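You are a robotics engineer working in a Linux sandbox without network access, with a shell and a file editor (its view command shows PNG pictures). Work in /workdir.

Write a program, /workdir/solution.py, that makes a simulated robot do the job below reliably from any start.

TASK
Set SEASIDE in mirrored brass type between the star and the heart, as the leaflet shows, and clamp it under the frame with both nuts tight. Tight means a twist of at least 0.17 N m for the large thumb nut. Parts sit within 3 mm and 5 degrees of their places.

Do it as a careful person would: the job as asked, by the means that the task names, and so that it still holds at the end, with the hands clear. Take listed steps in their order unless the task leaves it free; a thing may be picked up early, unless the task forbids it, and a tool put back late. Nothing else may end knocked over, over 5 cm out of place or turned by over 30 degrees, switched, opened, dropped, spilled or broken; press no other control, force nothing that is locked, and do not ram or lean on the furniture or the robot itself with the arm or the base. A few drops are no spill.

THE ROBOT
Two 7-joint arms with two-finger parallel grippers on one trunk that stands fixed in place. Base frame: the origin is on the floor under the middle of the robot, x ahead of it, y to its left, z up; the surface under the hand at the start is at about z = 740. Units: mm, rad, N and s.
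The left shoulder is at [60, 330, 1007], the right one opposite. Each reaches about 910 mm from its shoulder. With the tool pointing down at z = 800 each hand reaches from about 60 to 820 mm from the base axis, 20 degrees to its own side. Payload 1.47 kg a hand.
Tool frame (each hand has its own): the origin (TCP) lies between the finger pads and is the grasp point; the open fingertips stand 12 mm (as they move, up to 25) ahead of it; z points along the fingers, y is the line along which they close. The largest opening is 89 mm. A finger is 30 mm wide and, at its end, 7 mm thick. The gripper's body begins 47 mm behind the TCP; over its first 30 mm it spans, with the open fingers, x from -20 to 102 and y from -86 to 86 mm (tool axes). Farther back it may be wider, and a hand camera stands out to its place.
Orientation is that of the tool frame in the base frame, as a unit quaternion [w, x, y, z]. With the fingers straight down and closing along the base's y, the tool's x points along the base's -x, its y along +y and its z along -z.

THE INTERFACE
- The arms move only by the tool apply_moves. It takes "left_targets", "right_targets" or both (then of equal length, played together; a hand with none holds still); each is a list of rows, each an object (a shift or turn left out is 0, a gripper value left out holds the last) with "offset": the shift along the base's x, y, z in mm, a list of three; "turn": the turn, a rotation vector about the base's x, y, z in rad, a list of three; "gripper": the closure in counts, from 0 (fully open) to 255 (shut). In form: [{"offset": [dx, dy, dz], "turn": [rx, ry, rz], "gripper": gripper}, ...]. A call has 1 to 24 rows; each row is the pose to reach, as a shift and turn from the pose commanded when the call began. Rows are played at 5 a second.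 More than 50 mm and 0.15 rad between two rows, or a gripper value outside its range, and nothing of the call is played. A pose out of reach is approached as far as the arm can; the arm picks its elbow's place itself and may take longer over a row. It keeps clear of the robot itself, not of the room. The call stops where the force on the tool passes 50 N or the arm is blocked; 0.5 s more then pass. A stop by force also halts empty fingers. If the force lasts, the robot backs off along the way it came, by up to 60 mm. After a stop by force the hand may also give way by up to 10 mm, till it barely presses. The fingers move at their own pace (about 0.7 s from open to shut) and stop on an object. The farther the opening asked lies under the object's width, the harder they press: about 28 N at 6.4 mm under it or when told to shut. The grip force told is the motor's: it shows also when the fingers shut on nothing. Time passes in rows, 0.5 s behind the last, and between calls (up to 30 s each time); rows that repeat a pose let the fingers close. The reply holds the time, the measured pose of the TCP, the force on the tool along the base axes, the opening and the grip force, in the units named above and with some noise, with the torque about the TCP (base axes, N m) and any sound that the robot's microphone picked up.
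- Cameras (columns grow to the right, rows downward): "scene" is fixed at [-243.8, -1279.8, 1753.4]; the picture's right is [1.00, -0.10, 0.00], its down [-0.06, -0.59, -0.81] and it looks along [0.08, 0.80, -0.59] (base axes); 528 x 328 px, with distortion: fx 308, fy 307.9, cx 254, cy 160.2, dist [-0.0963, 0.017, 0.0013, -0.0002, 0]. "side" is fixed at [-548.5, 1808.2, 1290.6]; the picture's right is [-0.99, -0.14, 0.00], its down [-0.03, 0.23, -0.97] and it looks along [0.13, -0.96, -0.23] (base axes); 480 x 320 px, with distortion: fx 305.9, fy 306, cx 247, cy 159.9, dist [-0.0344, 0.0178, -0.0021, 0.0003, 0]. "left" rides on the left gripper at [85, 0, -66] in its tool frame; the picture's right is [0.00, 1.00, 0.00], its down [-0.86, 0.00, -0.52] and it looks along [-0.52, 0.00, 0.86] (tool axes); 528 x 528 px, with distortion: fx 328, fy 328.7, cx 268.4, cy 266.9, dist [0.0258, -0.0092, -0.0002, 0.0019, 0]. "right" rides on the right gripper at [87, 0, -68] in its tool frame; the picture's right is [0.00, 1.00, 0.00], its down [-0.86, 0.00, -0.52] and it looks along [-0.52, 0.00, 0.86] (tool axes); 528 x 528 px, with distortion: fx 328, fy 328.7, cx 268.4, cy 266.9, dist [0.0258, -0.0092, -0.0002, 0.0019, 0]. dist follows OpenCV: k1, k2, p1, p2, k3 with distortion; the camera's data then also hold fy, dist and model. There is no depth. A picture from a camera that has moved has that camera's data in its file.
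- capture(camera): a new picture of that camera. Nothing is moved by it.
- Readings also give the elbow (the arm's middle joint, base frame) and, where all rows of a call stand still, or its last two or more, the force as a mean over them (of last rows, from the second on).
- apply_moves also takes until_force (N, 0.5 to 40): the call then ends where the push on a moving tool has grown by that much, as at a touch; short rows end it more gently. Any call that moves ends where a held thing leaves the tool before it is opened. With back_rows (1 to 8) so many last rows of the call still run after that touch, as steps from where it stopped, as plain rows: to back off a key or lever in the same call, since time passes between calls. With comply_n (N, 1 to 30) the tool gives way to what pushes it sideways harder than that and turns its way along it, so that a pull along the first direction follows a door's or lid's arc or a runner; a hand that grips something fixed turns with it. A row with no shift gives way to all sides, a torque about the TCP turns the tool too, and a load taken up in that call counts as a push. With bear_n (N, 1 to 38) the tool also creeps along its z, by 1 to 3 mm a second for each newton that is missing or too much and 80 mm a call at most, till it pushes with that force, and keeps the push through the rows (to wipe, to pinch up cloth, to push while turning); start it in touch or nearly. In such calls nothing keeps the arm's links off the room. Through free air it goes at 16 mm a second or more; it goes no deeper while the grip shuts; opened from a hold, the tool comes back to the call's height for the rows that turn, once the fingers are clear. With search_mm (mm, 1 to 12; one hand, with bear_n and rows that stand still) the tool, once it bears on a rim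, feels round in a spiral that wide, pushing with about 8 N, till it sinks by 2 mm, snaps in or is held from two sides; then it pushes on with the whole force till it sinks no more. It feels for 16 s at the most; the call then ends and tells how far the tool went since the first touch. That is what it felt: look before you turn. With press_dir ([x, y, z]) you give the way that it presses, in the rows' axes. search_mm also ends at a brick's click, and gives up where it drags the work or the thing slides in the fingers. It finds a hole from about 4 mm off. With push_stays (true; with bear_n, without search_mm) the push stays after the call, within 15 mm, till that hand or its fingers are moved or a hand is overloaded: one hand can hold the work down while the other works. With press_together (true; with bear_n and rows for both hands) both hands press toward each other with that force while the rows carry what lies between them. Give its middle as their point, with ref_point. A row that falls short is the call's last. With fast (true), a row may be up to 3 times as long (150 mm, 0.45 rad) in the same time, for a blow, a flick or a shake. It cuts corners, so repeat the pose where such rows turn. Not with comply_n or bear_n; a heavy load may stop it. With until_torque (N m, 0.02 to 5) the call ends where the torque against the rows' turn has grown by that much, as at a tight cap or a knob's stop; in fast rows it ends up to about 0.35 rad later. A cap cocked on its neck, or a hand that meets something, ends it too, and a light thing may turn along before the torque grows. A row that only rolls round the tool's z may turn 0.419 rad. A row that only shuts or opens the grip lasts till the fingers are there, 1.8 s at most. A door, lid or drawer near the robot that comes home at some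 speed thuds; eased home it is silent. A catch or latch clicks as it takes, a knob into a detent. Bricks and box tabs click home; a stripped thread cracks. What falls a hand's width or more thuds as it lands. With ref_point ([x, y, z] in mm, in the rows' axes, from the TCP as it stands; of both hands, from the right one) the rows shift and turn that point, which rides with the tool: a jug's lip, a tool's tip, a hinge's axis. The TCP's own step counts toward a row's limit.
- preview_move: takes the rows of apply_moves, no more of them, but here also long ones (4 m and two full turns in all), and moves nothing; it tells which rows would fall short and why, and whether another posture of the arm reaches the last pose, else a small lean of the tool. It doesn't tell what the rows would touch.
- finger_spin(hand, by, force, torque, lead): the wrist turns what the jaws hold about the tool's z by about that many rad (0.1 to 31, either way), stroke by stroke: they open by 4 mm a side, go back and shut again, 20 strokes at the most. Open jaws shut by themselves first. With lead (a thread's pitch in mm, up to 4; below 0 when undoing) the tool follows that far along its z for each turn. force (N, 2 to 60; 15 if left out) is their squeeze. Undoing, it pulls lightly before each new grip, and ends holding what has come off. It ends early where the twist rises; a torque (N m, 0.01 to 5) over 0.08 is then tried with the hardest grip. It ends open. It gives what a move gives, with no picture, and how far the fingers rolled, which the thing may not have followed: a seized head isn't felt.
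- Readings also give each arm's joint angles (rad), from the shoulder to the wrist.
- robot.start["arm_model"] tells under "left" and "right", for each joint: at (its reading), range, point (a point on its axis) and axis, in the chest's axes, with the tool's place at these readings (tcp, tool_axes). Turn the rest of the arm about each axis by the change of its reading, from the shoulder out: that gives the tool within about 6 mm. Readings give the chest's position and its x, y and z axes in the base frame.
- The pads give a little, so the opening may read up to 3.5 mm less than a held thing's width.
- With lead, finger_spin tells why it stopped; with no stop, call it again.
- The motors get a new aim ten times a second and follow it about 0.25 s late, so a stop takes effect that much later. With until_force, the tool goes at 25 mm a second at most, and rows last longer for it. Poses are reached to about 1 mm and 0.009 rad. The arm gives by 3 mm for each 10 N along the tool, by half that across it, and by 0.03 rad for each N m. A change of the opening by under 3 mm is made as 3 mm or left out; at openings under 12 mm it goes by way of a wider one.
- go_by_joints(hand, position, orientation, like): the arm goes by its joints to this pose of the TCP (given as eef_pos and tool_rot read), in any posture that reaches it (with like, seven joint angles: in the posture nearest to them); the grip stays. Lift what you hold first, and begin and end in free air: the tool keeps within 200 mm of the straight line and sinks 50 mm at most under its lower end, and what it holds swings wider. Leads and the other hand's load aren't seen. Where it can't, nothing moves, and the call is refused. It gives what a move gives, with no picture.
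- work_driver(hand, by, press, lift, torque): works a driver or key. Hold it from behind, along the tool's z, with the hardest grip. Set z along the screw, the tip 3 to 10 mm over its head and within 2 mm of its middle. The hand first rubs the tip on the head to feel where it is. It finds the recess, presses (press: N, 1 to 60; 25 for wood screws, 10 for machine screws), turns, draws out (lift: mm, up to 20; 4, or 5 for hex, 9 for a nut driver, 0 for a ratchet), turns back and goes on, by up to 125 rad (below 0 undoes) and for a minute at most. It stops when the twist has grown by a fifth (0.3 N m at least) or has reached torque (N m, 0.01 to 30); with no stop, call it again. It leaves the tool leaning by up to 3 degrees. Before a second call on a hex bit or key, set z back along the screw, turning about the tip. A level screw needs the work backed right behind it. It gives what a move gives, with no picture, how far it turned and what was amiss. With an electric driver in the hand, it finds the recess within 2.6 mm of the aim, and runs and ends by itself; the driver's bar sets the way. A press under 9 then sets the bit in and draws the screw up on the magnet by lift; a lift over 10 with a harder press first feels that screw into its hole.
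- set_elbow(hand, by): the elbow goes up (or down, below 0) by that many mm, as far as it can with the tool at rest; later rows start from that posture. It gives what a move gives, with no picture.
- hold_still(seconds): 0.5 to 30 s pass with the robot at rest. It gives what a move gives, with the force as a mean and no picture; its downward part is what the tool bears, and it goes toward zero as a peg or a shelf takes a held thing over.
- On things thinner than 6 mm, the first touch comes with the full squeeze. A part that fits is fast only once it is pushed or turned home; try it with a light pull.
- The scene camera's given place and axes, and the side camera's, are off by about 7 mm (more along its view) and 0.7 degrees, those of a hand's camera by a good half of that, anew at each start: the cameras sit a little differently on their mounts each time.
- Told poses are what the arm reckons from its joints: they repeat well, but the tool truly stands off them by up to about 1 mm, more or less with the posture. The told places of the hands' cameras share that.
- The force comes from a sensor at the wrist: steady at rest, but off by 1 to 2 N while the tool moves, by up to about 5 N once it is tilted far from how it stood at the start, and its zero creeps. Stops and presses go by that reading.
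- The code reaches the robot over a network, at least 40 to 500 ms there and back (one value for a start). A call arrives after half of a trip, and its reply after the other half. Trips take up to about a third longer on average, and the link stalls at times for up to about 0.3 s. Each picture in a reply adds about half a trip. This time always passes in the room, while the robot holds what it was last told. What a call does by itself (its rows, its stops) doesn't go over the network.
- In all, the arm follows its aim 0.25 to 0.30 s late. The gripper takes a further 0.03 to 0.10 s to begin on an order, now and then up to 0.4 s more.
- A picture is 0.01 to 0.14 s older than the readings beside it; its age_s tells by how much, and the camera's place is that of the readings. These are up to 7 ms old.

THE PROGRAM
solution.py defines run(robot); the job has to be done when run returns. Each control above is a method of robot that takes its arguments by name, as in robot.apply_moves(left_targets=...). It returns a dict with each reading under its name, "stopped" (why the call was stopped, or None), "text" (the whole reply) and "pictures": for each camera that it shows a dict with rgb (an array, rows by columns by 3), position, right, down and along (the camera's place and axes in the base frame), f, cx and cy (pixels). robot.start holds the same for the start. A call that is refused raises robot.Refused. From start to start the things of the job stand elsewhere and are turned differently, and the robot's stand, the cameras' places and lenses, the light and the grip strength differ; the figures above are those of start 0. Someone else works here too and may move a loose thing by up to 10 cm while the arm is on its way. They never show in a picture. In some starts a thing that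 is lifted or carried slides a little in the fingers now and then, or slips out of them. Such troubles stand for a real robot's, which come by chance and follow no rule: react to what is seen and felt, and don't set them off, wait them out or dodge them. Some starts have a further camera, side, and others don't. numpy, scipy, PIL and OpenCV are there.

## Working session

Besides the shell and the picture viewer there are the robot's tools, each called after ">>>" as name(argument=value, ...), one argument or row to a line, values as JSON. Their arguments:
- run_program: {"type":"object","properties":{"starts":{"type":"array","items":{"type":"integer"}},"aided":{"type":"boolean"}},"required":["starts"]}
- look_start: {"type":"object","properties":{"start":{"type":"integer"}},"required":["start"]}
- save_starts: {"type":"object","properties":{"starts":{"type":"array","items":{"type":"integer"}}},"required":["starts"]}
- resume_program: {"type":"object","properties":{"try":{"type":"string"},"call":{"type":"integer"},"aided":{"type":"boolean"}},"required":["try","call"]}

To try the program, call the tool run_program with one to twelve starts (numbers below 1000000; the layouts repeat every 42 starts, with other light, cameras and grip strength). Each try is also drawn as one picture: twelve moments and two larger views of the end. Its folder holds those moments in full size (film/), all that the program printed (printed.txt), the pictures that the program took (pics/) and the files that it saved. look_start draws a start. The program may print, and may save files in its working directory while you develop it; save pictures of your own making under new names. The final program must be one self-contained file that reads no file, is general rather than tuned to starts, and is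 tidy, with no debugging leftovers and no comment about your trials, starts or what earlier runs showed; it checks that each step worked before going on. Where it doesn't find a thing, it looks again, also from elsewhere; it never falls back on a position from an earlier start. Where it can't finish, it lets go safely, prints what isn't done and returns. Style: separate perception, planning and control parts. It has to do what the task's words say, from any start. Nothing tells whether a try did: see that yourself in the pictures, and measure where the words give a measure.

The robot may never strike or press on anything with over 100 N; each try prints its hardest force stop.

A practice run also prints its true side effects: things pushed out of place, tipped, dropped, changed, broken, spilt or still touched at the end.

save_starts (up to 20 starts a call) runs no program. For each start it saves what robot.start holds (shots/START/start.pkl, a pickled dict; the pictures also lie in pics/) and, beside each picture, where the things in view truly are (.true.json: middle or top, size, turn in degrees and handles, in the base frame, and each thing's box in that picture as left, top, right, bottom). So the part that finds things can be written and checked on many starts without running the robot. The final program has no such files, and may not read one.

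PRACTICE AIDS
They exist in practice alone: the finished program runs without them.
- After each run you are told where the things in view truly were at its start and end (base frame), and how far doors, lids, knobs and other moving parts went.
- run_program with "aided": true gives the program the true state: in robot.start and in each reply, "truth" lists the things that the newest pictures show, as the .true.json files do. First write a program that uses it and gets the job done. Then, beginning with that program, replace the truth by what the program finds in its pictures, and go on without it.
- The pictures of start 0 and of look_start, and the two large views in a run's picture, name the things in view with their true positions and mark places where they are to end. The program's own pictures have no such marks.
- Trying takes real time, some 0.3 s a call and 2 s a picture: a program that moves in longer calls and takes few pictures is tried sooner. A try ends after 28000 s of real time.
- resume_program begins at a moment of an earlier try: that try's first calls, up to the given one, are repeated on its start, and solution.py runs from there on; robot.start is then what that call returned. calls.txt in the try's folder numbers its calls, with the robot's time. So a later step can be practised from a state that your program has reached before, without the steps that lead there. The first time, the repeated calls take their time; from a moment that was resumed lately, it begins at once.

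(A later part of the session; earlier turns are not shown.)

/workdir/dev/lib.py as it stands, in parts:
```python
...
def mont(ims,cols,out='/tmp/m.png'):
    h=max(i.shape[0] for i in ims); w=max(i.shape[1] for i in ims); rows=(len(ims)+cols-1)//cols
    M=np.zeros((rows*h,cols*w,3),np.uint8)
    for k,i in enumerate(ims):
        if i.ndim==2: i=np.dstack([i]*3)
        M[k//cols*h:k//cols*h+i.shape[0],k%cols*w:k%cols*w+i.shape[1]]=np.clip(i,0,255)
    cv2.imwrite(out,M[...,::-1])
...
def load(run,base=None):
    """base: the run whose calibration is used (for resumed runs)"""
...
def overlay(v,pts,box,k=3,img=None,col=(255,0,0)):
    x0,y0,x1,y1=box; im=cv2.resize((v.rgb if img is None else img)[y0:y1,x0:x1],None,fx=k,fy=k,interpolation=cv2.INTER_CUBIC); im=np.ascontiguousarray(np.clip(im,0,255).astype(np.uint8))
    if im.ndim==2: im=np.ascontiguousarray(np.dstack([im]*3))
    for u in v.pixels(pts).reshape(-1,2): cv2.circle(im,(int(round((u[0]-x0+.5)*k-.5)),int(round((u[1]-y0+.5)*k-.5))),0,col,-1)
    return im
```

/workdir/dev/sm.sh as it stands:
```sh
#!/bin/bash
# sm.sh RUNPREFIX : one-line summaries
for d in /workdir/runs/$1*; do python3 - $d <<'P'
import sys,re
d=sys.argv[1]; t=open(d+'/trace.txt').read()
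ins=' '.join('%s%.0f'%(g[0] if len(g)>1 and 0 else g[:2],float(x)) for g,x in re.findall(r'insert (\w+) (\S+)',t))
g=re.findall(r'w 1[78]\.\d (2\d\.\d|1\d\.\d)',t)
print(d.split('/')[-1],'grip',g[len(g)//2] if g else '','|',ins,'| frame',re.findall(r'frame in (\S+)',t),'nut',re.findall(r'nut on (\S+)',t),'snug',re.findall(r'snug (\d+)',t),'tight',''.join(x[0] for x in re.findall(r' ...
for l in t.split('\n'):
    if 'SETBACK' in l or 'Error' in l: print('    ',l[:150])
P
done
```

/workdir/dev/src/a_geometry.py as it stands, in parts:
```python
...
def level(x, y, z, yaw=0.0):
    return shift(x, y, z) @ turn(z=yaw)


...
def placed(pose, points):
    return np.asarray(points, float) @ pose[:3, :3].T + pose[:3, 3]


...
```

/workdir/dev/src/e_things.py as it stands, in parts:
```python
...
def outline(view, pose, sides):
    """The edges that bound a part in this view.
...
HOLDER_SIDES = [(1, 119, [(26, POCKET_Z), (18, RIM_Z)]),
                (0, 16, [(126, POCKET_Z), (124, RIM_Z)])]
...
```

>>> run_program(
  starts=[3,4,5],
  aided=true,
)

```text
start 3: the program ran to its end; ended at 580 s after 335 calls; force stops 0; side effects: none; picture: runs/017_start3/film.png
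truly, at the start (base frame, mm): type holder middle [613.0, -85.0, 760.0], turned -60.0 degrees; star type middle [662.0, 118.0, 760.0], turned -90.0 degrees; letter s type middle [734.0, 178.0, 760.0], turned 90.0 degrees; letter e type middle [594.0, 288.0, 760.0], turned 135.0 degrees; letter a type middle [590.0, 118.0, 760.0], turned -90.0 degrees; letter s type middle [675.0, 241.0, 760.0], turned -26.0 degrees; letter i type middle [590.0, 238.0, 760.0], turned -96.0 degrees; letter d type middle [749.0, 228.0, 760.0], turned 7.0 degrees; letter e type middle [662.0, 178.0, 760.0], turned -180.0 degrees; heart type middle [607.0, 185.0, 760.0], turned -152.0 degrees; clamp frame middle [711.0, -376.0, 759.0], turned -91.0 degrees; large thumb nut middle [612.0, -305.0, 758.0], turned -91.0 degrees; large thumb nut middle [593.0, -351.0, 758.0], turned -2.0 degrees; type board middle [660.0, 220.0, 744.0], turned -90.0 degrees; clamp board middle [656.0, -375.0, 748.0], turned -91.0 degrees; letter t type middle [662.0, 298.0, 760.0], turned 85.0 degrees
truly, at the end (base frame, mm): type holder middle [398.0, -85.0, 760.0], turned -88.0 degrees; star type middle [401.0, -169.0, 766.0], turned -88.0 degrees; letter s type middle [400.0, -148.0, 766.0], turned 92.0 degrees; letter e type middle [400.0, -127.0, 766.0], turned -88.0 degrees; letter a type middle [399.0, -106.0, 766.0], turned -87.0 degrees; letter s type middle [398.0, -85.0, 766.0], turned -88.0 degrees; letter i type middle [398.0, -64.0, 766.0], turned -88.0 degrees; letter d type middle [397.0, -43.0, 766.0], turned -88.0 degrees; letter e type middle [396.0, -22.0, 766.0], turned -88.0 degrees; heart type middle [396.0, 0.0, 766.0], turned -88.0 degrees; clamp frame middle [711.0, -376.0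, 759.0], turned -90.0 degrees; large thumb nut middle [612.0, -305.0, 758.0], turned -91.0 degrees; large thumb nut middle [593.0, -351.0, 758.0], turned -2.0 degrees; clamp board middle [656.0, -375.0, 748.0], turned -91.0 degrees; title stamp leaflet middle [916.0, -96.0, 873.0], turned -90.0 degrees; eyelet tin middle [565.0, -625.0, 755.0], turned -84.0 degrees
*arguments)
           ~~~~~~~~~~~~~~~~~~~^^^^^^^^^^^^
  File "solution.py", line 1353, in lay_frame
    hold = self.held_frame(view, hold)
  File "solution.py", line 1334, in held_frame
    raise Setback('the frame has turned in the fingers')
<run_path>.Setback: the frame has turned in the fingers

start 4: the program ran to its end; ended at 483 s after 235 calls; force stops 0; side effects: none; picture: runs/017_start4/film.png
truly, at the start (base frame, mm): type holder middle [582.0, -25.0, 760.0], turned -34.0 degrees; star type middle [612.0, 168.0, 760.0], turned -90.0 degrees; letter s type middle [684.0, 228.0, 760.0], turned 90.0 degrees; letter e type middle [540.0, 348.0, 760.0], turned -82.0 degrees; letter a type middle [540.0, 168.0, 760.0], turned -90.0 degrees; letter s type middle [601.0, 276.0, 760.0], turned 91.0 degrees; letter i type middle [540.0, 288.0, 760.0], turned -96.0 degrees; letter d type middle [684.0, 288.0, 760.0], turned 90.0 degrees; letter e type middle [612.0, 228.0, 760.0], turned 180.0 degrees; heart type middle [540.0, 228.0, 760.0], turned -85.0 degrees; clamp frame middle [651.0, -368.0, 759.0], turned -98.0 degrees; large thumb nut middle [577.0, -303.0, 758.0], turned -4.0 degrees; large thumb nut middle [551.0, -364.0, 758.0], turned -98.0 degrees; type board middle [610.0, 270.0, 744.0], turned -90.0 degrees; letter t type middle [612.0, 348.0, 760.0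], turned 85.0 degrees; letter f type middle [684.0, 168.0, 760.0], turned -90.0 degrees
truly, at the end (base frame, mm): type holder middle [400.0, -55.0, 760.0], turned -86.0 degrees; star type middle [612.0, 168.0, 760.0], turned -90.0 degrees; letter s type middle [684.0, 228.0, 760.0], turned 90.0 degrees; letter e type middle [395.0, 8.0, 766.0], turned -86.0 degrees; letter a type middle [540.0, 168.0, 760.0], turned -90.0 degrees; letter s type middle [601.0, 276.0, 760.0], turned 91.0 degrees; letter i type middle [540.0, 288.0, 760.0], turned -96.0 degrees; letter d type middle [684.0, 288.0, 760.0], turned 90.0 degrees; clamp frame middle [651.0, -368.0, 759.0], turned -98.0 degrees; large thumb nut middle [551.0, -364.0, 758.0], turned -98.0 degrees; letter t type middle [612.0, 348.0, 760.0], turned 85.0 degrees; letter r type middle [684.0, 348.0, 760.0], turned -90.0 degrees; type board middle [610.0, 270.0, 744.0], turned -90.0 degrees; eyelet tin middle [515.0, -575.0, 755.0], turned -84.0 degrees; red tape gun middle [399.0, -678.0, 769.0], turned 0.0 degrees; letter f type middle [684.0, 168.0, 760.0], turned -90.0 degrees
t, self.left.aim[:2, 3], 980, wanted, f'the {glyph} type')
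                       ~~~~~~~~~~~^^^^^^^^^^^^^^^^^^^^^^^^^^^^^^^^^^^^^^^^^^^^^^^^^^^^^^^^^^^^^^^^^^^
  File "solution.py", line 1125, in search
    raise Setback(f'{what} is not to be seen')
<run_path>.Setback: the E type is not to be seen

start 5: the program ran to its end; ended at 469 s after 247 calls; force stops 0; side effects: none; picture: runs/017_start5/film.png
truly, at the start (base frame, mm): type holder middle [605.0, -29.0, 760.0], turned -176.0 degrees; star type middle [662.0, 168.0, 760.0], turned -90.0 degrees; letter s type middle [734.0, 228.0, 760.0], turned 90.0 degrees; letter e type middle [590.0, 348.0, 760.0], turned -82.0 degrees; letter a type middle [571.0, 162.0, 760.0], turned 58.0 degrees; letter s type middle [662.0, 288.0, 760.0], turned 0.0 degrees; letter i type middle [590.0, 288.0, 760.0], turned -96.0 degrees; letter d type middle [734.0, 288.0, 760.0], turned 90.0 degrees; letter e type middle [657.0, 218.0, 760.0], turned -71.0 degrees; heart type middle [590.0, 228.0, 760.0], turned -85.0 degrees; clamp frame middle [722.0, -320.0, 759.0], turned -89.0 degrees; large thumb nut middle [622.0, -251.0, 758.0], turned -89.0 degrees; large thumb nut middle [602.0, -318.0, 758.0], turned -125.0 degrees; type board middle [660.0, 270.0, 744.0], turned -90.0 degrees; letter t type middle [662.0, 348.0, 760.0], turned 85.0 degrees; letter f type middle [734.0, 168.0, 760.0], turned -90.0 degrees
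truly, at the end (base frame, mm): type holder middle [399.0, -33.0, 760.0], turned -99.0 degrees; star type middle [662.0, 168.0, 760.0], turned -90.0 degrees; letter s type middle [734.0, 228.0, 760.0], turned 90.0 degrees; letter e type middle [590.0, 348.0, 760.0], turned -82.0 degrees; letter a type middle [571.0, 162.0, 760.0], turned 58.0 degrees; letter s type middle [662.0, 288.0, 760.0], turned 0.0 degrees; letter i type middle [590.0, 288.0, 760.0], turned -96.0 degrees; letter d type middle [734.0, 288.0, 760.0], turned 90.0 degrees; letter e type middle [657.0, 218.0, 760.0], turned -71.0 degrees; heart type middle [413.0, 49.0, 766.0], turned -99.0 degrees; clamp frame middle [722.0, -320.0, 759.0], turned -89.0 degrees; large thumb nut middle [622.0, -251.0, 758.0], turned -89.0 degrees; large thumb nut middle [602.0, -318.0, 758.0], turned -125.0 degrees; red tape gun middle [449.0, -677.0, 769.0], turned 0.0 degrees; eyelet tin middle [565.0, -575.0, 755.0], turned -84.0 degrees; clamp board middle [667.0, -320.0, 748.0], turned -89.0 degrees
elf.left.aim[:2, 3], 980, wanted, f'the {glyph} type')
                       ~~~~~~~~~~~^^^^^^^^^^^^^^^^^^^^^^^^^^^^^^^^^^^^^^^^^^^^^^^^^^^^^^^^^^^^^^^^^^^
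  File "solution.py", line 1125, in search
    raise Setback(f'{what} is not to be seen')
<run_path>.Setback: the heart type is not to be seen
```

```bash
/workdir/dev/sm.sh 017
```

```text
017_start3 grip 27.8 | he-0 E-0 D5 I-0 S0 A5 E3 S5 st0 | frame [] nut [] snug [] tight 
     # 43 SETBACK set_type [0] the left hand missed its grip
     # 128 SETBACK set_type [4] a part slipped out of the left hand
     # 209 SETBACK set_type [8] a part slipped out of the left hand
     # 247 SETBACK lay_frame [] the frame has turned in the fingers
     # 268 SETBACK lay_frame [] the frame has turned in the fingers
     # 289 SETBACK lay_frame [] the frame has turned in the fingers
     # 310 SETBACK lay_frame [] the frame has turned in the fingers
     # 331 SETBACK lay_frame [] the frame has turned in the fingers
017_start4 grip 28.2 | he0 E5 E25 | frame [] nut [] snug [] tight 
     # 72 SETBACK set_type [1] the holder is not where it was
     # 90 SETBACK set_type [1] the type does not sit in its pocket
     # 139 SETBACK set_type [1] the E type is not to be seen
     # 187 SETBACK set_type [1] the E type is not to be seen
     # 235 SETBACK set_type [1] the E type is not to be seen
017_start5 grip 22.0 | he-0 | frame [] nut [] snug [] tight 
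     # 54 SETBACK set_type [0] the holder is not where it was
     # 103 SETBACK set_type [0] the heart type is not to be seen
     # 151 SETBACK set_type [0] the heart type is not to be seen
     # 199 SETBACK set_type [0] the heart type is not to be seen
     # 247 SETBACK set_type [0] the heart type is not to be seen
```

```bash
cd /workdir/runs; grep -E '^#' 017_start3/trace.txt | grep -vE 'snapshot|plan' | cut -c1-130 | head -70; echo; grep -E '^#' 017_start4/trace.txt | grep -vE 'snapshot|plan' | cut -c1-130 | head -16;  grep -E '^#' 017_start5/trace.txt | grep -vE 'snapshot|plan' | cut -c1-130 | head -8
```

```text
# 14 survey <710.3 -375.8 755.7|0.0 0.0 89.3> [<592.3 -351.4 747.3|0.0 0.0 0.0> <610.7 -304.6 747.3|0.0 0.0 0.0>] 12
# 22 holder <612.6 -85.0 740.0|0.0 0.0 120.0> 0.99
# 33 work <397.9 -85.4 740.0|0.0 0.0 92.2>
# 43 SETBACK set_type [0] the left hand missed its grip
# 60 holder <399.0 -85.2 740.0|0.0 0.0 -87.8> 0.86
# 62 insert heart -0.06 <0.3 0.6 -0.1|-0.0 -0.0 0.1>
# 67 holder <399.3 -85.0 740.0|0.0 0.0 -87.8> 0.98
# 67 row 0:0.2,0.5
# 77 holder <399.5 -84.1 740.0|0.0 0.0 -87.8> 0.84
# 77 row 0:0.9,0.4
# 79 insert E -0.26 <0.1 -0.4 -0.2|0.0 0.2 0.2>
# 84 holder <399.4 -84.8 740.0|0.0 0.0 -87.7> 0.93
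# 84 row 1:0.4,0.3 0:0.3,0.4
# 95 holder <399.5 -85.1 740.0|0.0 0.0 -87.8> 0.80
# 95 row 1:0.1,0.3 0:0.1,0.4
# 97 insert D 5.44 <0.4 0.7 5.4|-0.0 -0.2 -0.1>
# 98 felt <-0.8 -0.4 -0.1|0.0 0.0 0.3>
# 103 holder <399.6 -84.4 740.0|0.0 0.0 -87.7> 0.95
# 103 row 2:0.6,-0.1 1:0.8,0.3
# 113 holder <399.3 -84.8 740.0|0.0 0.0 -87.6> 0.85
# 113 row 2:0.4,-0.1 1:0.6,0.3
# 115 insert I -0.16 <0.2 0.1 -0.2|-0.2 0.0 -0.2>
# 120 holder <399.2 -84.9 740.0|0.0 0.0 -87.6> 0.95
# 120 row 3:0.5,0.2 2:0.2,-0.1
# 128 SETBACK set_type [4] a part slipped out of the left hand
# 141 holder <399.2 -84.7 740.0|0.0 0.0 -87.7> 0.86
# 141 row 3:0.9,0.2 2:0.6,-0.0
# 143 insert S 0.04 <-0.2 -0.2 0.0|-0.0 0.0 -0.2>
# 148 holder <399.2 -85.2 740.0|0.0 0.0 -87.8> 0.92
# 148 row 4:0.2,-0.1 3:0.5,0.1
# 158 holder <399.2 -84.8 740.0|0.0 0.0 -87.7> 0.78
# 158 row 4:0.5,-0.1 3:0.9,0.2
# 160 insert A 5.04 <0.3 -0.0 5.1|-0.1 0.1 -0.1>
# 161 felt <-0.8 -2.1 -0.1|-0.4 -0.6 1.1>
# 166 holder <397.3 -84.9 740.0|0.0 0.0 -88.2> 0.91
# 166 row 5:-0.3,-0.1 4:0.4,0.2
# 176 holder <397.6 -85.0 740.0|0.0 0.0 -88.3> 0.76
# 176 row 5:-0.3,-0.1 4:0.4,0.1
# 178 insert E 2.54 <-0.4 0.1 2.5|-0.2 0.0 0.2>
# 183 holder <397.5 -85.1 740.0|0.0 0.0 -88.3> 0.92
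# 183 row 6:-0.4,0.3 5:-0.3,-0.1
# 193 holder <397.7 -84.8 740.0|0.0 0.0 -88.3> 0.77
# 193 row 6:0.0,0.2 5:0.1,-0.2
# 195 insert S 4.84 <-0.4 0.1 4.9|0.1 0.1 -0.1>
# 196 felt <-0.7 -0.2 0.3|1.0 -1.2 0.3>
# 201 holder <397.1 -84.8 740.0|0.0 0.0 -88.3> 0.91
# 201 row 7:-0.9,-0.3 6:-0.2,0.4
# 209 SETBACK set_type [8] a part slipped out of the left hand
# 226 holder <397.1 -84.7 740.0|0.0 0.0 -88.2> 0.80
# 226 row 7:-0.9,-0.3 6:-0.1,0.3
# 228 insert star 0.44 <0.4 0.2 0.4|0.0 0.0 0.1>
# 233 holder <397.0 -84.9 740.0|0.0 0.0 -88.0> 0.95
# 233 row 8:-0.1,0.4 7:-0.8,-0.1
# 238 frame <710.9 -375.3 755.7|0.0 0.0 89.5> 0.57 2
# 244 held frame <0.7 -0.2 0.6|-0.1 0.1 -0.2> 1.00 1
# 247 held frame <-0.2 0.1 -3.5|-0.0 2.3 0.1> 0.93 0
# 247 SETBACK lay_frame [] the frame has turned in the fingers
# 259 frame <711.0 -375.6 756.3|0.0 0.0 89.3> 0.57 2
# 265 held frame <0.1 -0.1 0.3|0.1 0.1 0.1> 0.99 1
# 268 held frame <0.0 0.0 -0.0|0.0 0.0 -0.0> 0.92 0
# 268 SETBACK lay_frame [] the frame has turned in the fingers
# 280 frame <711.0 -375.2 755.6|0.0 0.0 89.2> 0.57 2
# 286 held frame <0.7 -0.1 0.7|0.1 0.3 0.0> 0.99 1
# 289 held frame <0.0 -0.0 -0.0|0.0 0.0 -0.0> 0.92 0
# 289 SETBACK lay_frame [] the frame has turned in the fingers
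# 301 frame <710.9 -375.0 756.3|0.0 0.0 89.6> 0.56 2
# 307 held frame <0.5 -0.1 0.3|0.0 0.2 0.0> 1.00 1
# 310 held frame <0.0 0.0 -0.0|-0.0 0.0 -0.0> 0.91 0
# 310 SETBACK lay_frame [] the frame has turned in the fingers
# 322 frame <710.6 -374.8 756.0|0.0 0.0 89.6> 0.57 2

# 14 survey <652.3 -368.5 756.7|0.0 0.0 81.7> [<551.2 -364.1 747.3|0.0 0.0 0.0> <577.4 -303.3 747.3|0.0 0.0 0.0>] 12
# 22 holder <583.6 -25.6 740.0|0.0 0.0 146.4> 0.98
# 33 work <399.0 -55.8 740.0|0.0 0.0 94.2>
# 47 holder <399.7 -55.1 740.0|0.0 0.0 -85.9> 0.78
# 49 insert heart 0.24 <0.4 0.2 0.3|-0.2 0.2 -0.0>
# 54 holder <399.6 -55.2 740.0|0.0 0.0 -85.9> 0.91
# 54 row 0:0.2,0.4
# 64 holder <399.9 -57.6 740.0|0.0 0.0 -85.8> 0.89
# 64 row 0:-2.0,0.4
# 66 insert E 5.44 <0.4 0.3 5.4|-0.1 -0.2 -0.0>
# 67 felt <-0.5 -0.3 0.1|-0.2 0.2 -0.0>
# 72 holder <400.8 -56.0 740.0|0.0 0.0 -87.2> 0.41
# 72 SETBACK set_type [1] the holder is not where it was
# 82 holder <399.4 -54.4 740.0|0.0 0.0 -86.0> 0.92
# 82 row 0:1.0,0.4
# 84 insert E 25.24 <-0.3 0.5 25.2|-0.0 -0.0 0.1>
# 14 survey <721.4 -320.8 755.3|0.0 0.0 90.6> [<601.3 -318.7 747.3|0.0 0.0 0.0> <620.5 -251.7 747.3|0.0 0.0 0.0>] 12
# 21 holder <607.5 -28.5 740.0|0.0 0.0 4.1> 0.99
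# 33 work <399.2 -32.4 740.0|0.0 0.0 81.3>
# 47 holder <399.5 -33.8 740.0|0.0 0.0 -98.6> 0.82
# 49 insert heart -0.06 <0.7 0.5 -0.0|0.1 0.1 0.0>
# 54 holder <400.8 -34.1 740.0|0.0 0.0 -97.8> 0.56
# 54 SETBACK set_type [0] the holder is not where it was
# 103 SETBACK set_type [0] the heart type is not to be seen
```

```bash
cd /workdir/dev && cat > t29.py <<'E'
from lib import *
ims=[]
for run,n,H in (('017_start4',72,level(399.5,-55.5,740,radians(-85.9))),('017_start5',54,level(399.3,-33.5,740,radians(-98.6))),('017_start3',176,level(397.6,-85,740,radians(-88.3)))):
    V=load(run); v=V[n]
    ed=outline(v,H,HOLDER_SIDES)
    ims.append(overlay(v,placed(H,ed.points[::3]),(0,0,528,528),k=1))
    im=v.rgb[...,0]-v.rgb[...,2]
    ims.append(np.clip(im*3+60,0,255))
    if run[-1]=='3':
        ims.append(V[244].rgb); ims.append(V[247].rgb)
mont(ims,4)
E
python3 t29.py
```

```text
(no output)
```

View /tmp/m.png

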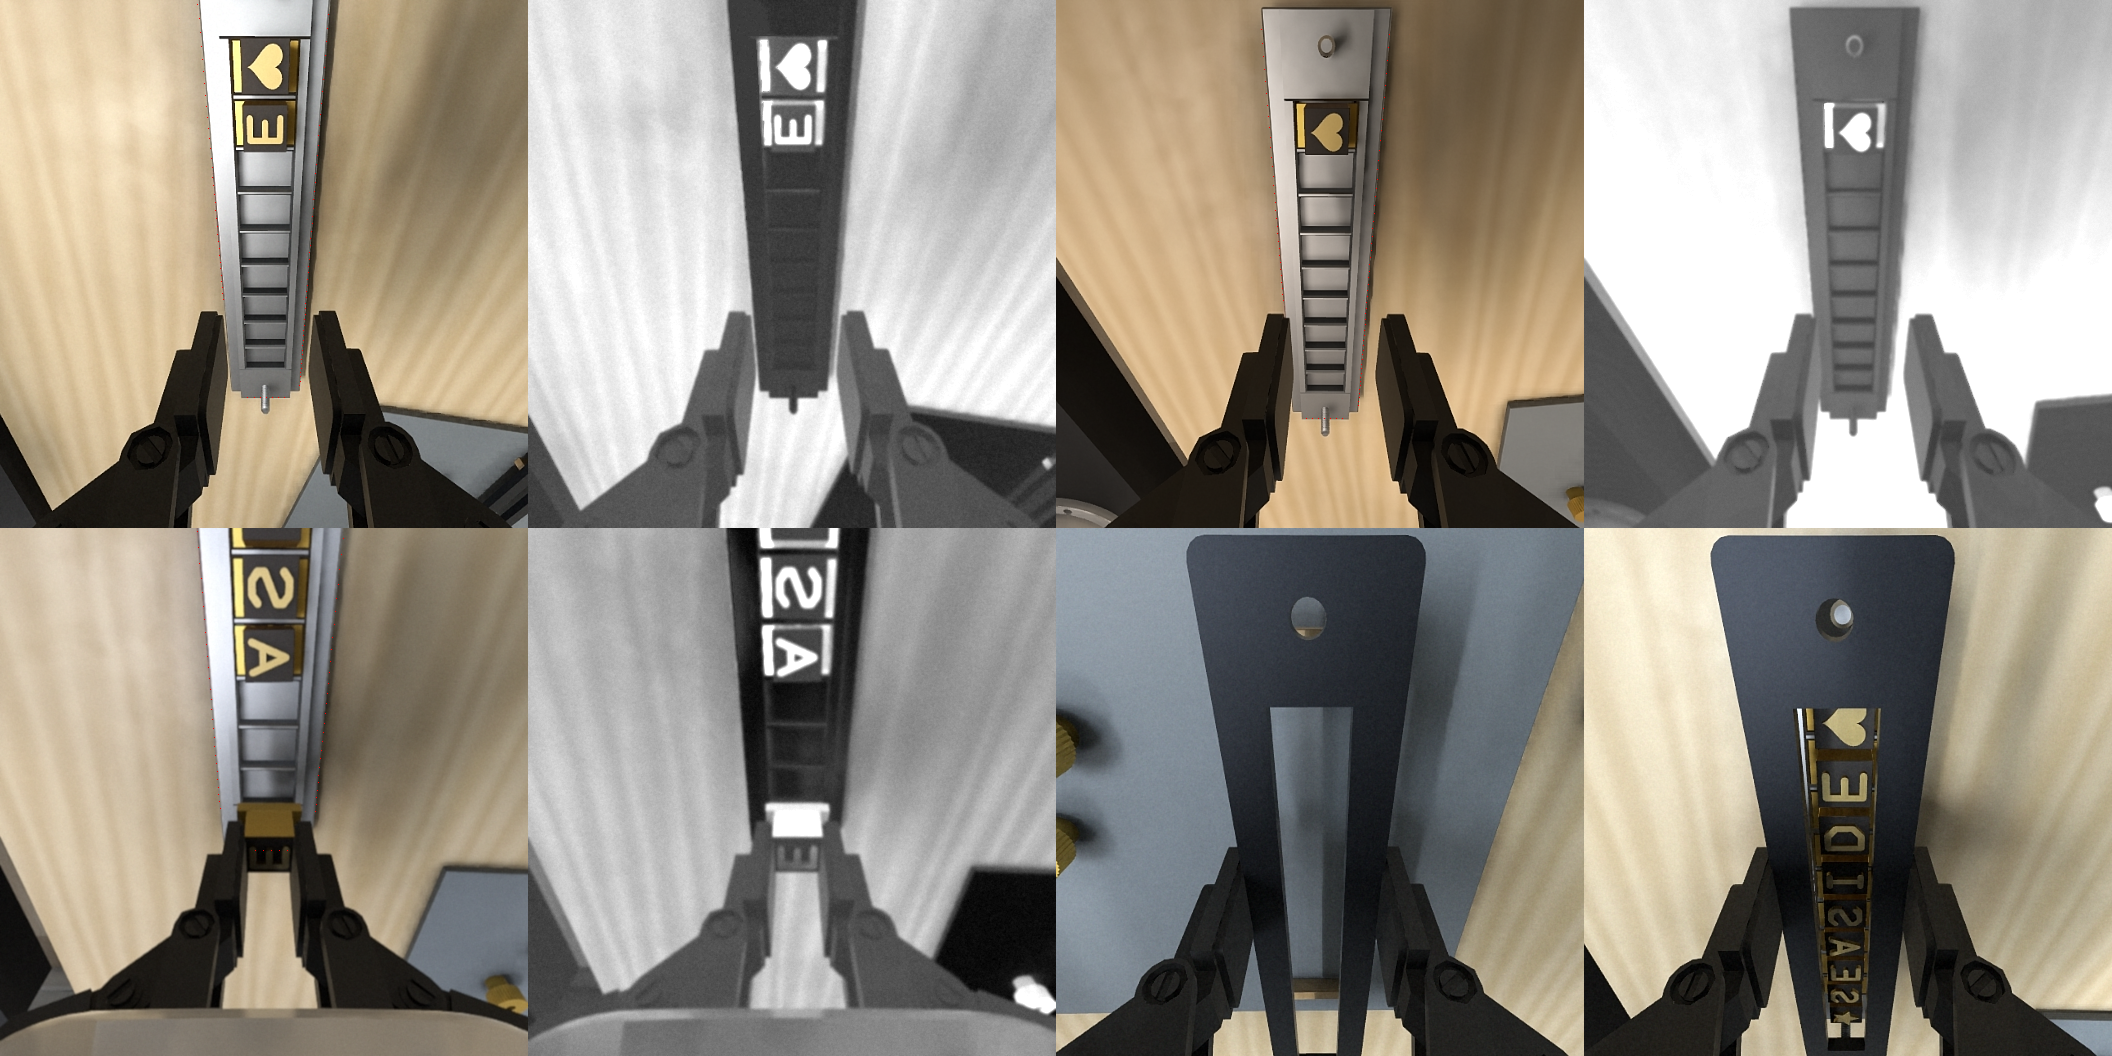

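```bash
cd /workdir/dev && wc -l src/*.py && cat src/a_geometry.py src/b_parts.py src/c_camera.py
```

```text
   88 src/a_geometry.py
   76 src/b_parts.py
  173 src/c_camera.py
  113 src/d_glyphs.py
  182 src/e_things.py
   90 src/f_bench.py
  215 src/g_planning.py
  131 src/h_control.py
  408 src/i_job.py
 1476 total
"""Sets SEASIDE in mirrored brass type and clamps it under the frame.

The holder is slid to where both hands reach it.  The left hand sets the nine types from
one end of the row to the other, then the right hand lays the frame over them and screws
down the two thumb nuts.  Units are mm, rad and N; poses are 4 x 4 matrices.
"""
from dataclasses import dataclass, replace
from functools import cached_property, lru_cache

import cv2
import numpy as np
from numpy import pi, radians
from numpy.linalg import inv, norm
from scipy.spatial.transform import Rotation


# ======================================================================================
# Geometry
# ======================================================================================

def shift(x=0.0, y=0.0, z=0.0):
    pose = np.eye(4)
    pose[:3, 3] = x, y, z
    return pose


def turn(x=0.0, y=0.0, z=0.0):
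    pose = np.eye(4)
    pose[:3, :3] = cv2.Rodrigues(np.array([x, y, z], float))[0]
    return pose


def nudge(six):
    """A pose from three shifts and a rotation vector."""
    return shift(*six[:3]) @ turn(*six[3:6])


def level(x, y, z, yaw=0.0):
    return shift(x, y, z) @ turn(z=yaw)


def at_height(pose, z):
    return shift(z=z - pose[2, 3]) @ pose


def placed(pose, points):
    return np.asarray(points, float) @ pose[:3, :3].T + pose[:3, 3]


def yaw_of(pose):
    return np.arctan2(pose[1, 0], pose[0, 0])


def wrap(angle, period=2 * pi):
    return (angle + period / 2) % period - period / 2


def turn_between(first, second):
    """Rotation vector, in base axes, that takes the first pose to the second."""
    return Rotation.from_matrix(second[:3, :3] @ first[:3, :3].T).as_rotvec()


def apart(first, second):
    """Horizontal distance between two poses."""
    return norm(first[:2, 3] - second[:2, 3])


def sheet(width, height, step):
    """Points of a raster in the xy plane, centred on the origin, x along its columns."""
    def axis(length):
        half = round(length / 2 / step)
        return np.arange(-half, half + 1) * step
    x, y = np.meshgrid(axis(width), axis(height))
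    return np.stack([x, y, np.zeros_like(x)], -1)


def distance_to_lines(lines, points):
    points = points[..., :2]
    nearest = np.full(points.shape[:-1], np.inf)
    for line in lines:
        line = np.array(line, float)
        for a, b in zip(line[:-1], line[1:]):
            share = np.clip((points - a) @ (b - a) / ((b - a) @ (b - a)), 0, 1)
            nearest = np.minimum(nearest, norm(points - a - share[..., None] * (b - a), axis=-1))
    return nearest


DOWN = turn(y=pi)


# ======================================================================================
# The parts.  Each has its origin in the middle of its underside.
# ======================================================================================

TABLE_Z = 740.0
BOARD_Z = 747.3

ROW = ('heart', 'E', 'D', 'I', 'S', 'A', 'E', 'S', 'star')   # left to right, seen from FRONT
HALF_TURN_GLYPHS = ('S', 'I')
TYPE_HEIGHT = 24.7
TYPE_FACE_Z = 22.95
TYPE_FOOT_Z = 7.0
TYPE_BODY = 18.0
TYPE_FOOT = 26.0

HOLDER_SIZE = (252.0, 52.0)
POCKET_PITCH = 21.2
POCKET_Z = 13.3
RIM_Z = 20.0
STUD_X = 112.0
STUD_Z = 40.0

FRAME_SIZE = (250.0, 44.0)
FRAME_WINDOW = (189.0, 20.0)
FRAME_HEIGHT = 6.0
FRAME_SEAT_Z = POCKET_Z + TYPE_FOOT_Z

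NUT_WIDTH = 25.0
NUT_BORE = 6.0
NUT_HEIGHT = 21.0
NUT_SEAT_Z = FRAME_SEAT_Z + FRAME_HEIGHT
THREAD_PITCH = 1.0
THREAD_TURNS = 6

STROKE = 1.23
LETTERS = {
    'S': [[(-4.2, 4.2), (-2, 6), (2, 6), (4.2, 4.2), (4.2, 2), (-4.2, -2), (-4.2, -4.2),
           (-2, -6), (2, -6), (4.2, -4.2)]],
    'E': [[(-4.1, 6), (4.1, 6), (4.1, -6), (-4.1, -6)], [(4.1, 0), (-2.5, 0)]],
    'F': [[(-4.1, 6), (4.1, 6), (4.1, -6)], [(4.1, 0), (-2.5, 0)]],
    'I': [[(-2.56, 6), (2.56, 6)], [(0, 6), (0, -6)], [(-2.56, -6), (2.56, -6)]],
    'T': [[(-5, 6), (5, 6)], [(0, 6), (0, -6)]],
    'A': [[(-5, -6), (0, 6), (5, -6)], [(-3, -2.24), (3, -2.24)]],
    'D': [[(4.4, 6), (4.4, -6), (-0.8, -6), (-4.4, -3), (-4.4, 3), (-0.8, 6), (4.4, 6)]],
    'R': [[(4.2, -6), (4.2, 6), (-1.9, 6), (-4.2, 4.1), (-4.2, 1.9), (-1.9, 0), (4.2, 0)],
          [(-0.4, 0), (-4.2, -6)]],
}
GLYPHS = (*LETTERS, 'star', 'heart')
STAR_MIDDLE = -0.64


def ornament_outline(glyph):
    if glyph == 'star':
        t = np.arange(10) * pi / 5
        radius = np.tile([7.92, 3.64], 5)
        return np.c_[radius * np.sin(t), radius * np.cos(t) + STAR_MIDDLE]
    t = np.linspace(0, 2 * pi, 40, endpoint=False)
    rise = 13 * np.cos(t) - 5 * np.cos(2 * t) - 2 * np.cos(3 * t) - np.cos(4 * t)
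    return np.c_[7.15 * np.sin(t) ** 3, 0.438 * rise + 0.92]


@dataclass
class Type:
    glyph: str
    pose: np.ndarray
    score: float


OPEN = 89.0


def fingertip(opening):
    """How far the fingertips stand ahead of the TCP at this opening."""
    return np.sqrt(55 ** 2 - (opening / 2 - 8.985) ** 2) - 30.54


# ======================================================================================
# Perception: cameras
# ======================================================================================

class Camera:
    """A hand camera: its pose on the tool, and how warm the wooden table looks to it."""

    def __init__(self, picture, tool):
        pose = shift(*picture['position'])
        axes = np.column_stack([picture['right'], picture['down'], picture['along']])
        pose[:3, :3] = Rotation.from_matrix(axes).as_matrix()
        self.mount = self.told_mount = inv(tool) @ pose
        self.wood_warmth = 0.1


class View:
    """One picture, with the means to go between its pixels and the base frame."""

    def __init__(self, picture, camera, tool, opening):
        self.camera = camera
        self.tool = tool
        self.opening = opening
        self.rgb = picture['rgb'].astype(np.float32)
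        self.grey = self.rgb.mean(-1)
        self.warmth = (self.rgb[..., 0] - self.rgb[..., 2]) / (3 * self.grey + 10)
        self.focal = np.array([picture['f'], picture.get('fy', picture['f'])])
        self.centre = np.array([picture['cx'], picture['cy']])
        self.distortion = np.array(picture.get('dist', np.zeros(5)), float)

    @property
    def pose(self):
        return self.tool @ self.camera.mount

    def pixels(self, points, pose=None):
        seen = placed(inv(self.pose if pose is None else pose), points)
        depth = np.maximum(seen[..., 2], 1e-3)
        x, y = (np.clip(seen[..., i] / depth, -1.5, 1.5) for i in (0, 1))
        r = x * x + y * y
        k1, k2, p1, p2, k3 = self.distortion
        gain = 1 + r * (k1 + r * (k2 + r * k3))
        bent = np.stack([x * gain + 2 * p1 * x * y + p2 * (r + 2 * x * x),
                         y * gain + 2 * p2 * x * y + p1 * (r + 2 * y * y)], -1)
        return bent * self.focal + self.centre

    def sample(self, image, points, pose=None):
        at = self.pixels(points, pose).astype(np.float32)
        return cv2.remap(image, at[..., 0], at[..., 1], cv2.INTER_LINEAR, borderMode=cv2.BORDER_REPLICATE)

    def pixel_size(self, point):
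        return norm(self.pose[:3, 3] - point, axis=-1) / self.focal[0]

    @cached_property
    def clear(self):
        """One where the picture shows the room, zero at its border and on the fingers."""
        mask = np.zeros(self.grey.shape, np.float32)
        mask[3:-3, 3:-3] = 1
        inner, tip = self.opening / 2 - 0.7, fingertip(self.opening) + 1.2
        for side in (-1, 1):
            corners = [(x, side * y, z) for x in (-17.5, 17.5)
                       for y, z in ((inner, tip), (inner + 10, tip), (inner, -58), (inner + 32, -58))]
            at = self.pixels(corners, self.camera.mount)
            cv2.fillConvexPoly(mask, cv2.convexHull(at.astype(np.int32)), 0)
        mask[490:] = 0
        return mask

    def shows(self, points):
        at = np.clip(np.round(self.pixels(points)).astype(int), 0, np.array(self.grey.shape[::-1]) - 1)
        return self.clear[at[..., 1], at[..., 0]] > 0


@dataclass
class Edges:
    """Points on a part's edges, with the way each edge runs and the side that is lighter."""
    points: np.ndarray
    along: np.ndarray
    lighter: np.ndarray

    @classmethod
    def of(cls, segments, step):
        """From straight edges, each given as (start, end, way to the lighter side)."""
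        rows = []
        for start, end, lighter in np.array(segments, float):
            length = norm(end - start)
            rows += [(point, (end - start) / length, lighter)
                     for point in np.linspace(start, end, max(2, int(length / step) + 1))]
        return cls(*np.array(rows).swapaxes(0, 1))

    def only(self, chosen):
        return Edges(self.points[chosen], self.along[chosen], self.lighter[chosen])

    def seek(self, view, image, camera_pose, reach):
        """Searches the image across each edge.  Gives pixels, normals and step heights."""
        at = view.pixels(self.points, camera_pose)
        along = view.pixels(self.points + 0.2 * self.along, camera_pose) - at
        along /= norm(along, axis=1, keepdims=True) + 1e-9
        normal = along[:, ::-1] * (-1, 1)
        lighter = view.pixels(self.points + 0.2 * self.lighter, camera_pose) - at
        normal *= np.where((normal * lighter).sum(1) < 0, -1, 1)[:, None]
        steps = np.arange(-reach - 1.5, reach + 1.51, 0.25)
        profile = 0
        for side in (-1, 0, 1):
            line = (at + side * along)[:, None] + steps[:, None] * normal[:, None]
            line = line.astype(np.float32)
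            profile = profile + cv2.remap(image, line[..., 0], line[..., 1], cv2.INTER_CUBIC) / 3
        rise = profile[:, 6:] - profile[:, :-6]
        best = rise[:, 3:-3].argmax(1) + 3
        before, peak, after = (rise[np.arange(len(best)), best + k] for k in (-2, 0, 2))
        fine = 0.5 * np.clip(0.5 * (before - after) / np.minimum(before - 2 * peak + after, -1e-6), -1, 1)
        return at + (steps[best + 3] + fine)[:, None] * normal, normal, peak

    def fit(self, view, image, camera_pose, count, reaches):
        """Adjusts so many values, of about unit spread, till the edges lie on steps in the image.

        camera_pose gives the camera's pose in the edges' frame for such values.  Returns the
        values, and for each point whether it found its edge.
        """
        values = np.zeros(count + 1)    # the last one is how far blur moves all the edges
        for reach in reaches:
            found, normal, height = self.seek(view, image, camera_pose(values[:-1]), reach)
            strong = height > 0.25 * np.percentile(height, 75)

            def misfit(trial):
                at = view.pixels(self.points, camera_pose(trial[:-1]))
                return ((at - found) * normal).sum(1) + 0.4 * np.tanh(trial[-1] / 2)

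            for tolerance in reach * np.array([1, 0.5, 0.3, 0.2, 0.2]):
                error = misfit(values)
                slopes = np.array([misfit(values + step) - error for step in 0.01 * np.eye(count + 1)]) / 0.01
                weighted = slopes * strong / (1 + (error / tolerance) ** 2) * 400 / len(error)
                values -= np.linalg.solve(weighted @ slopes.T + np.eye(count + 1), weighted @ error + values)
        return values[:-1], strong & (np.abs(misfit(values)) < 1.0)


FINGER_OUTLINE = [((11, 43.42, 8.95), (-11, 43.42, 8.95), (0, 0, 1)),
                  ((-12.12, 43.42, 7), (-12.12, 43.42, -18), (-1, 0, 0)),
                  ((16, 51.33, 7), (16, 51.33, -1), (0, 1, 0)),
                  ((16, 47.7, 9.61), (16, 50.5, 9.61), (0, 0, 1)),
                  ((12, 55.22, -4), (12, 55.32, -18), (0, 1, 0))]


def calibrate(views):
    """Finds the camera's true place from the outline of the open fingers in its pictures.

    Returns the share of that outline that was found.
    """
    view = views[-1]
    camera = view.camera
    mount = camera.told_mount
    lightest = np.max([cv2.GaussianBlur(v.grey, (0, 0), 0.5) for v in views], 0)
    edges = Edges.of([*FINGER_OUTLINE, *(np.array(FINGER_OUTLINE) * (1, -1, 1))], 0.8)
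    spread = np.array([3, 3, 6, 0.006, 0.006, 0.006])
    steps = [shift(x, y, z) for x in np.arange(-5, 5.1) for y in np.arange(-6, 6.1) for z in np.arange(-18, 18.1, 2)]
    outside, inside = (edges.points + side * edges.lighter for side in (0.6, -0.6))

    def contrast(step):
        light, dark = (view.sample(lightest, points[None], mount @ step) for points in (outside, inside))
        return np.mean((light - dark) / (light + dark + 20))

    start = max(steps, key=contrast)
    values, found = edges.fit(view, lightest, lambda v: mount @ start @ nudge(v * spread), 6, (6, 3, 2))
    camera.mount = mount @ start @ nudge(values * spread)
    grey, warmth = views[0].grey[:200], views[0].warmth[:200]
    camera.wood_warmth = np.median(warmth[grey > np.percentile(grey, 60)])
    return found.mean()


def top_view(view, image, z, step):
    """What a picture shows of the work area in the plane at z, zero where it shows nothing."""
    points = placed(shift(530, 0, z), sheet(720, 1400, step))
    shown = view.shows(points)
    return points, view.sample(image, points) * shown, shown
```

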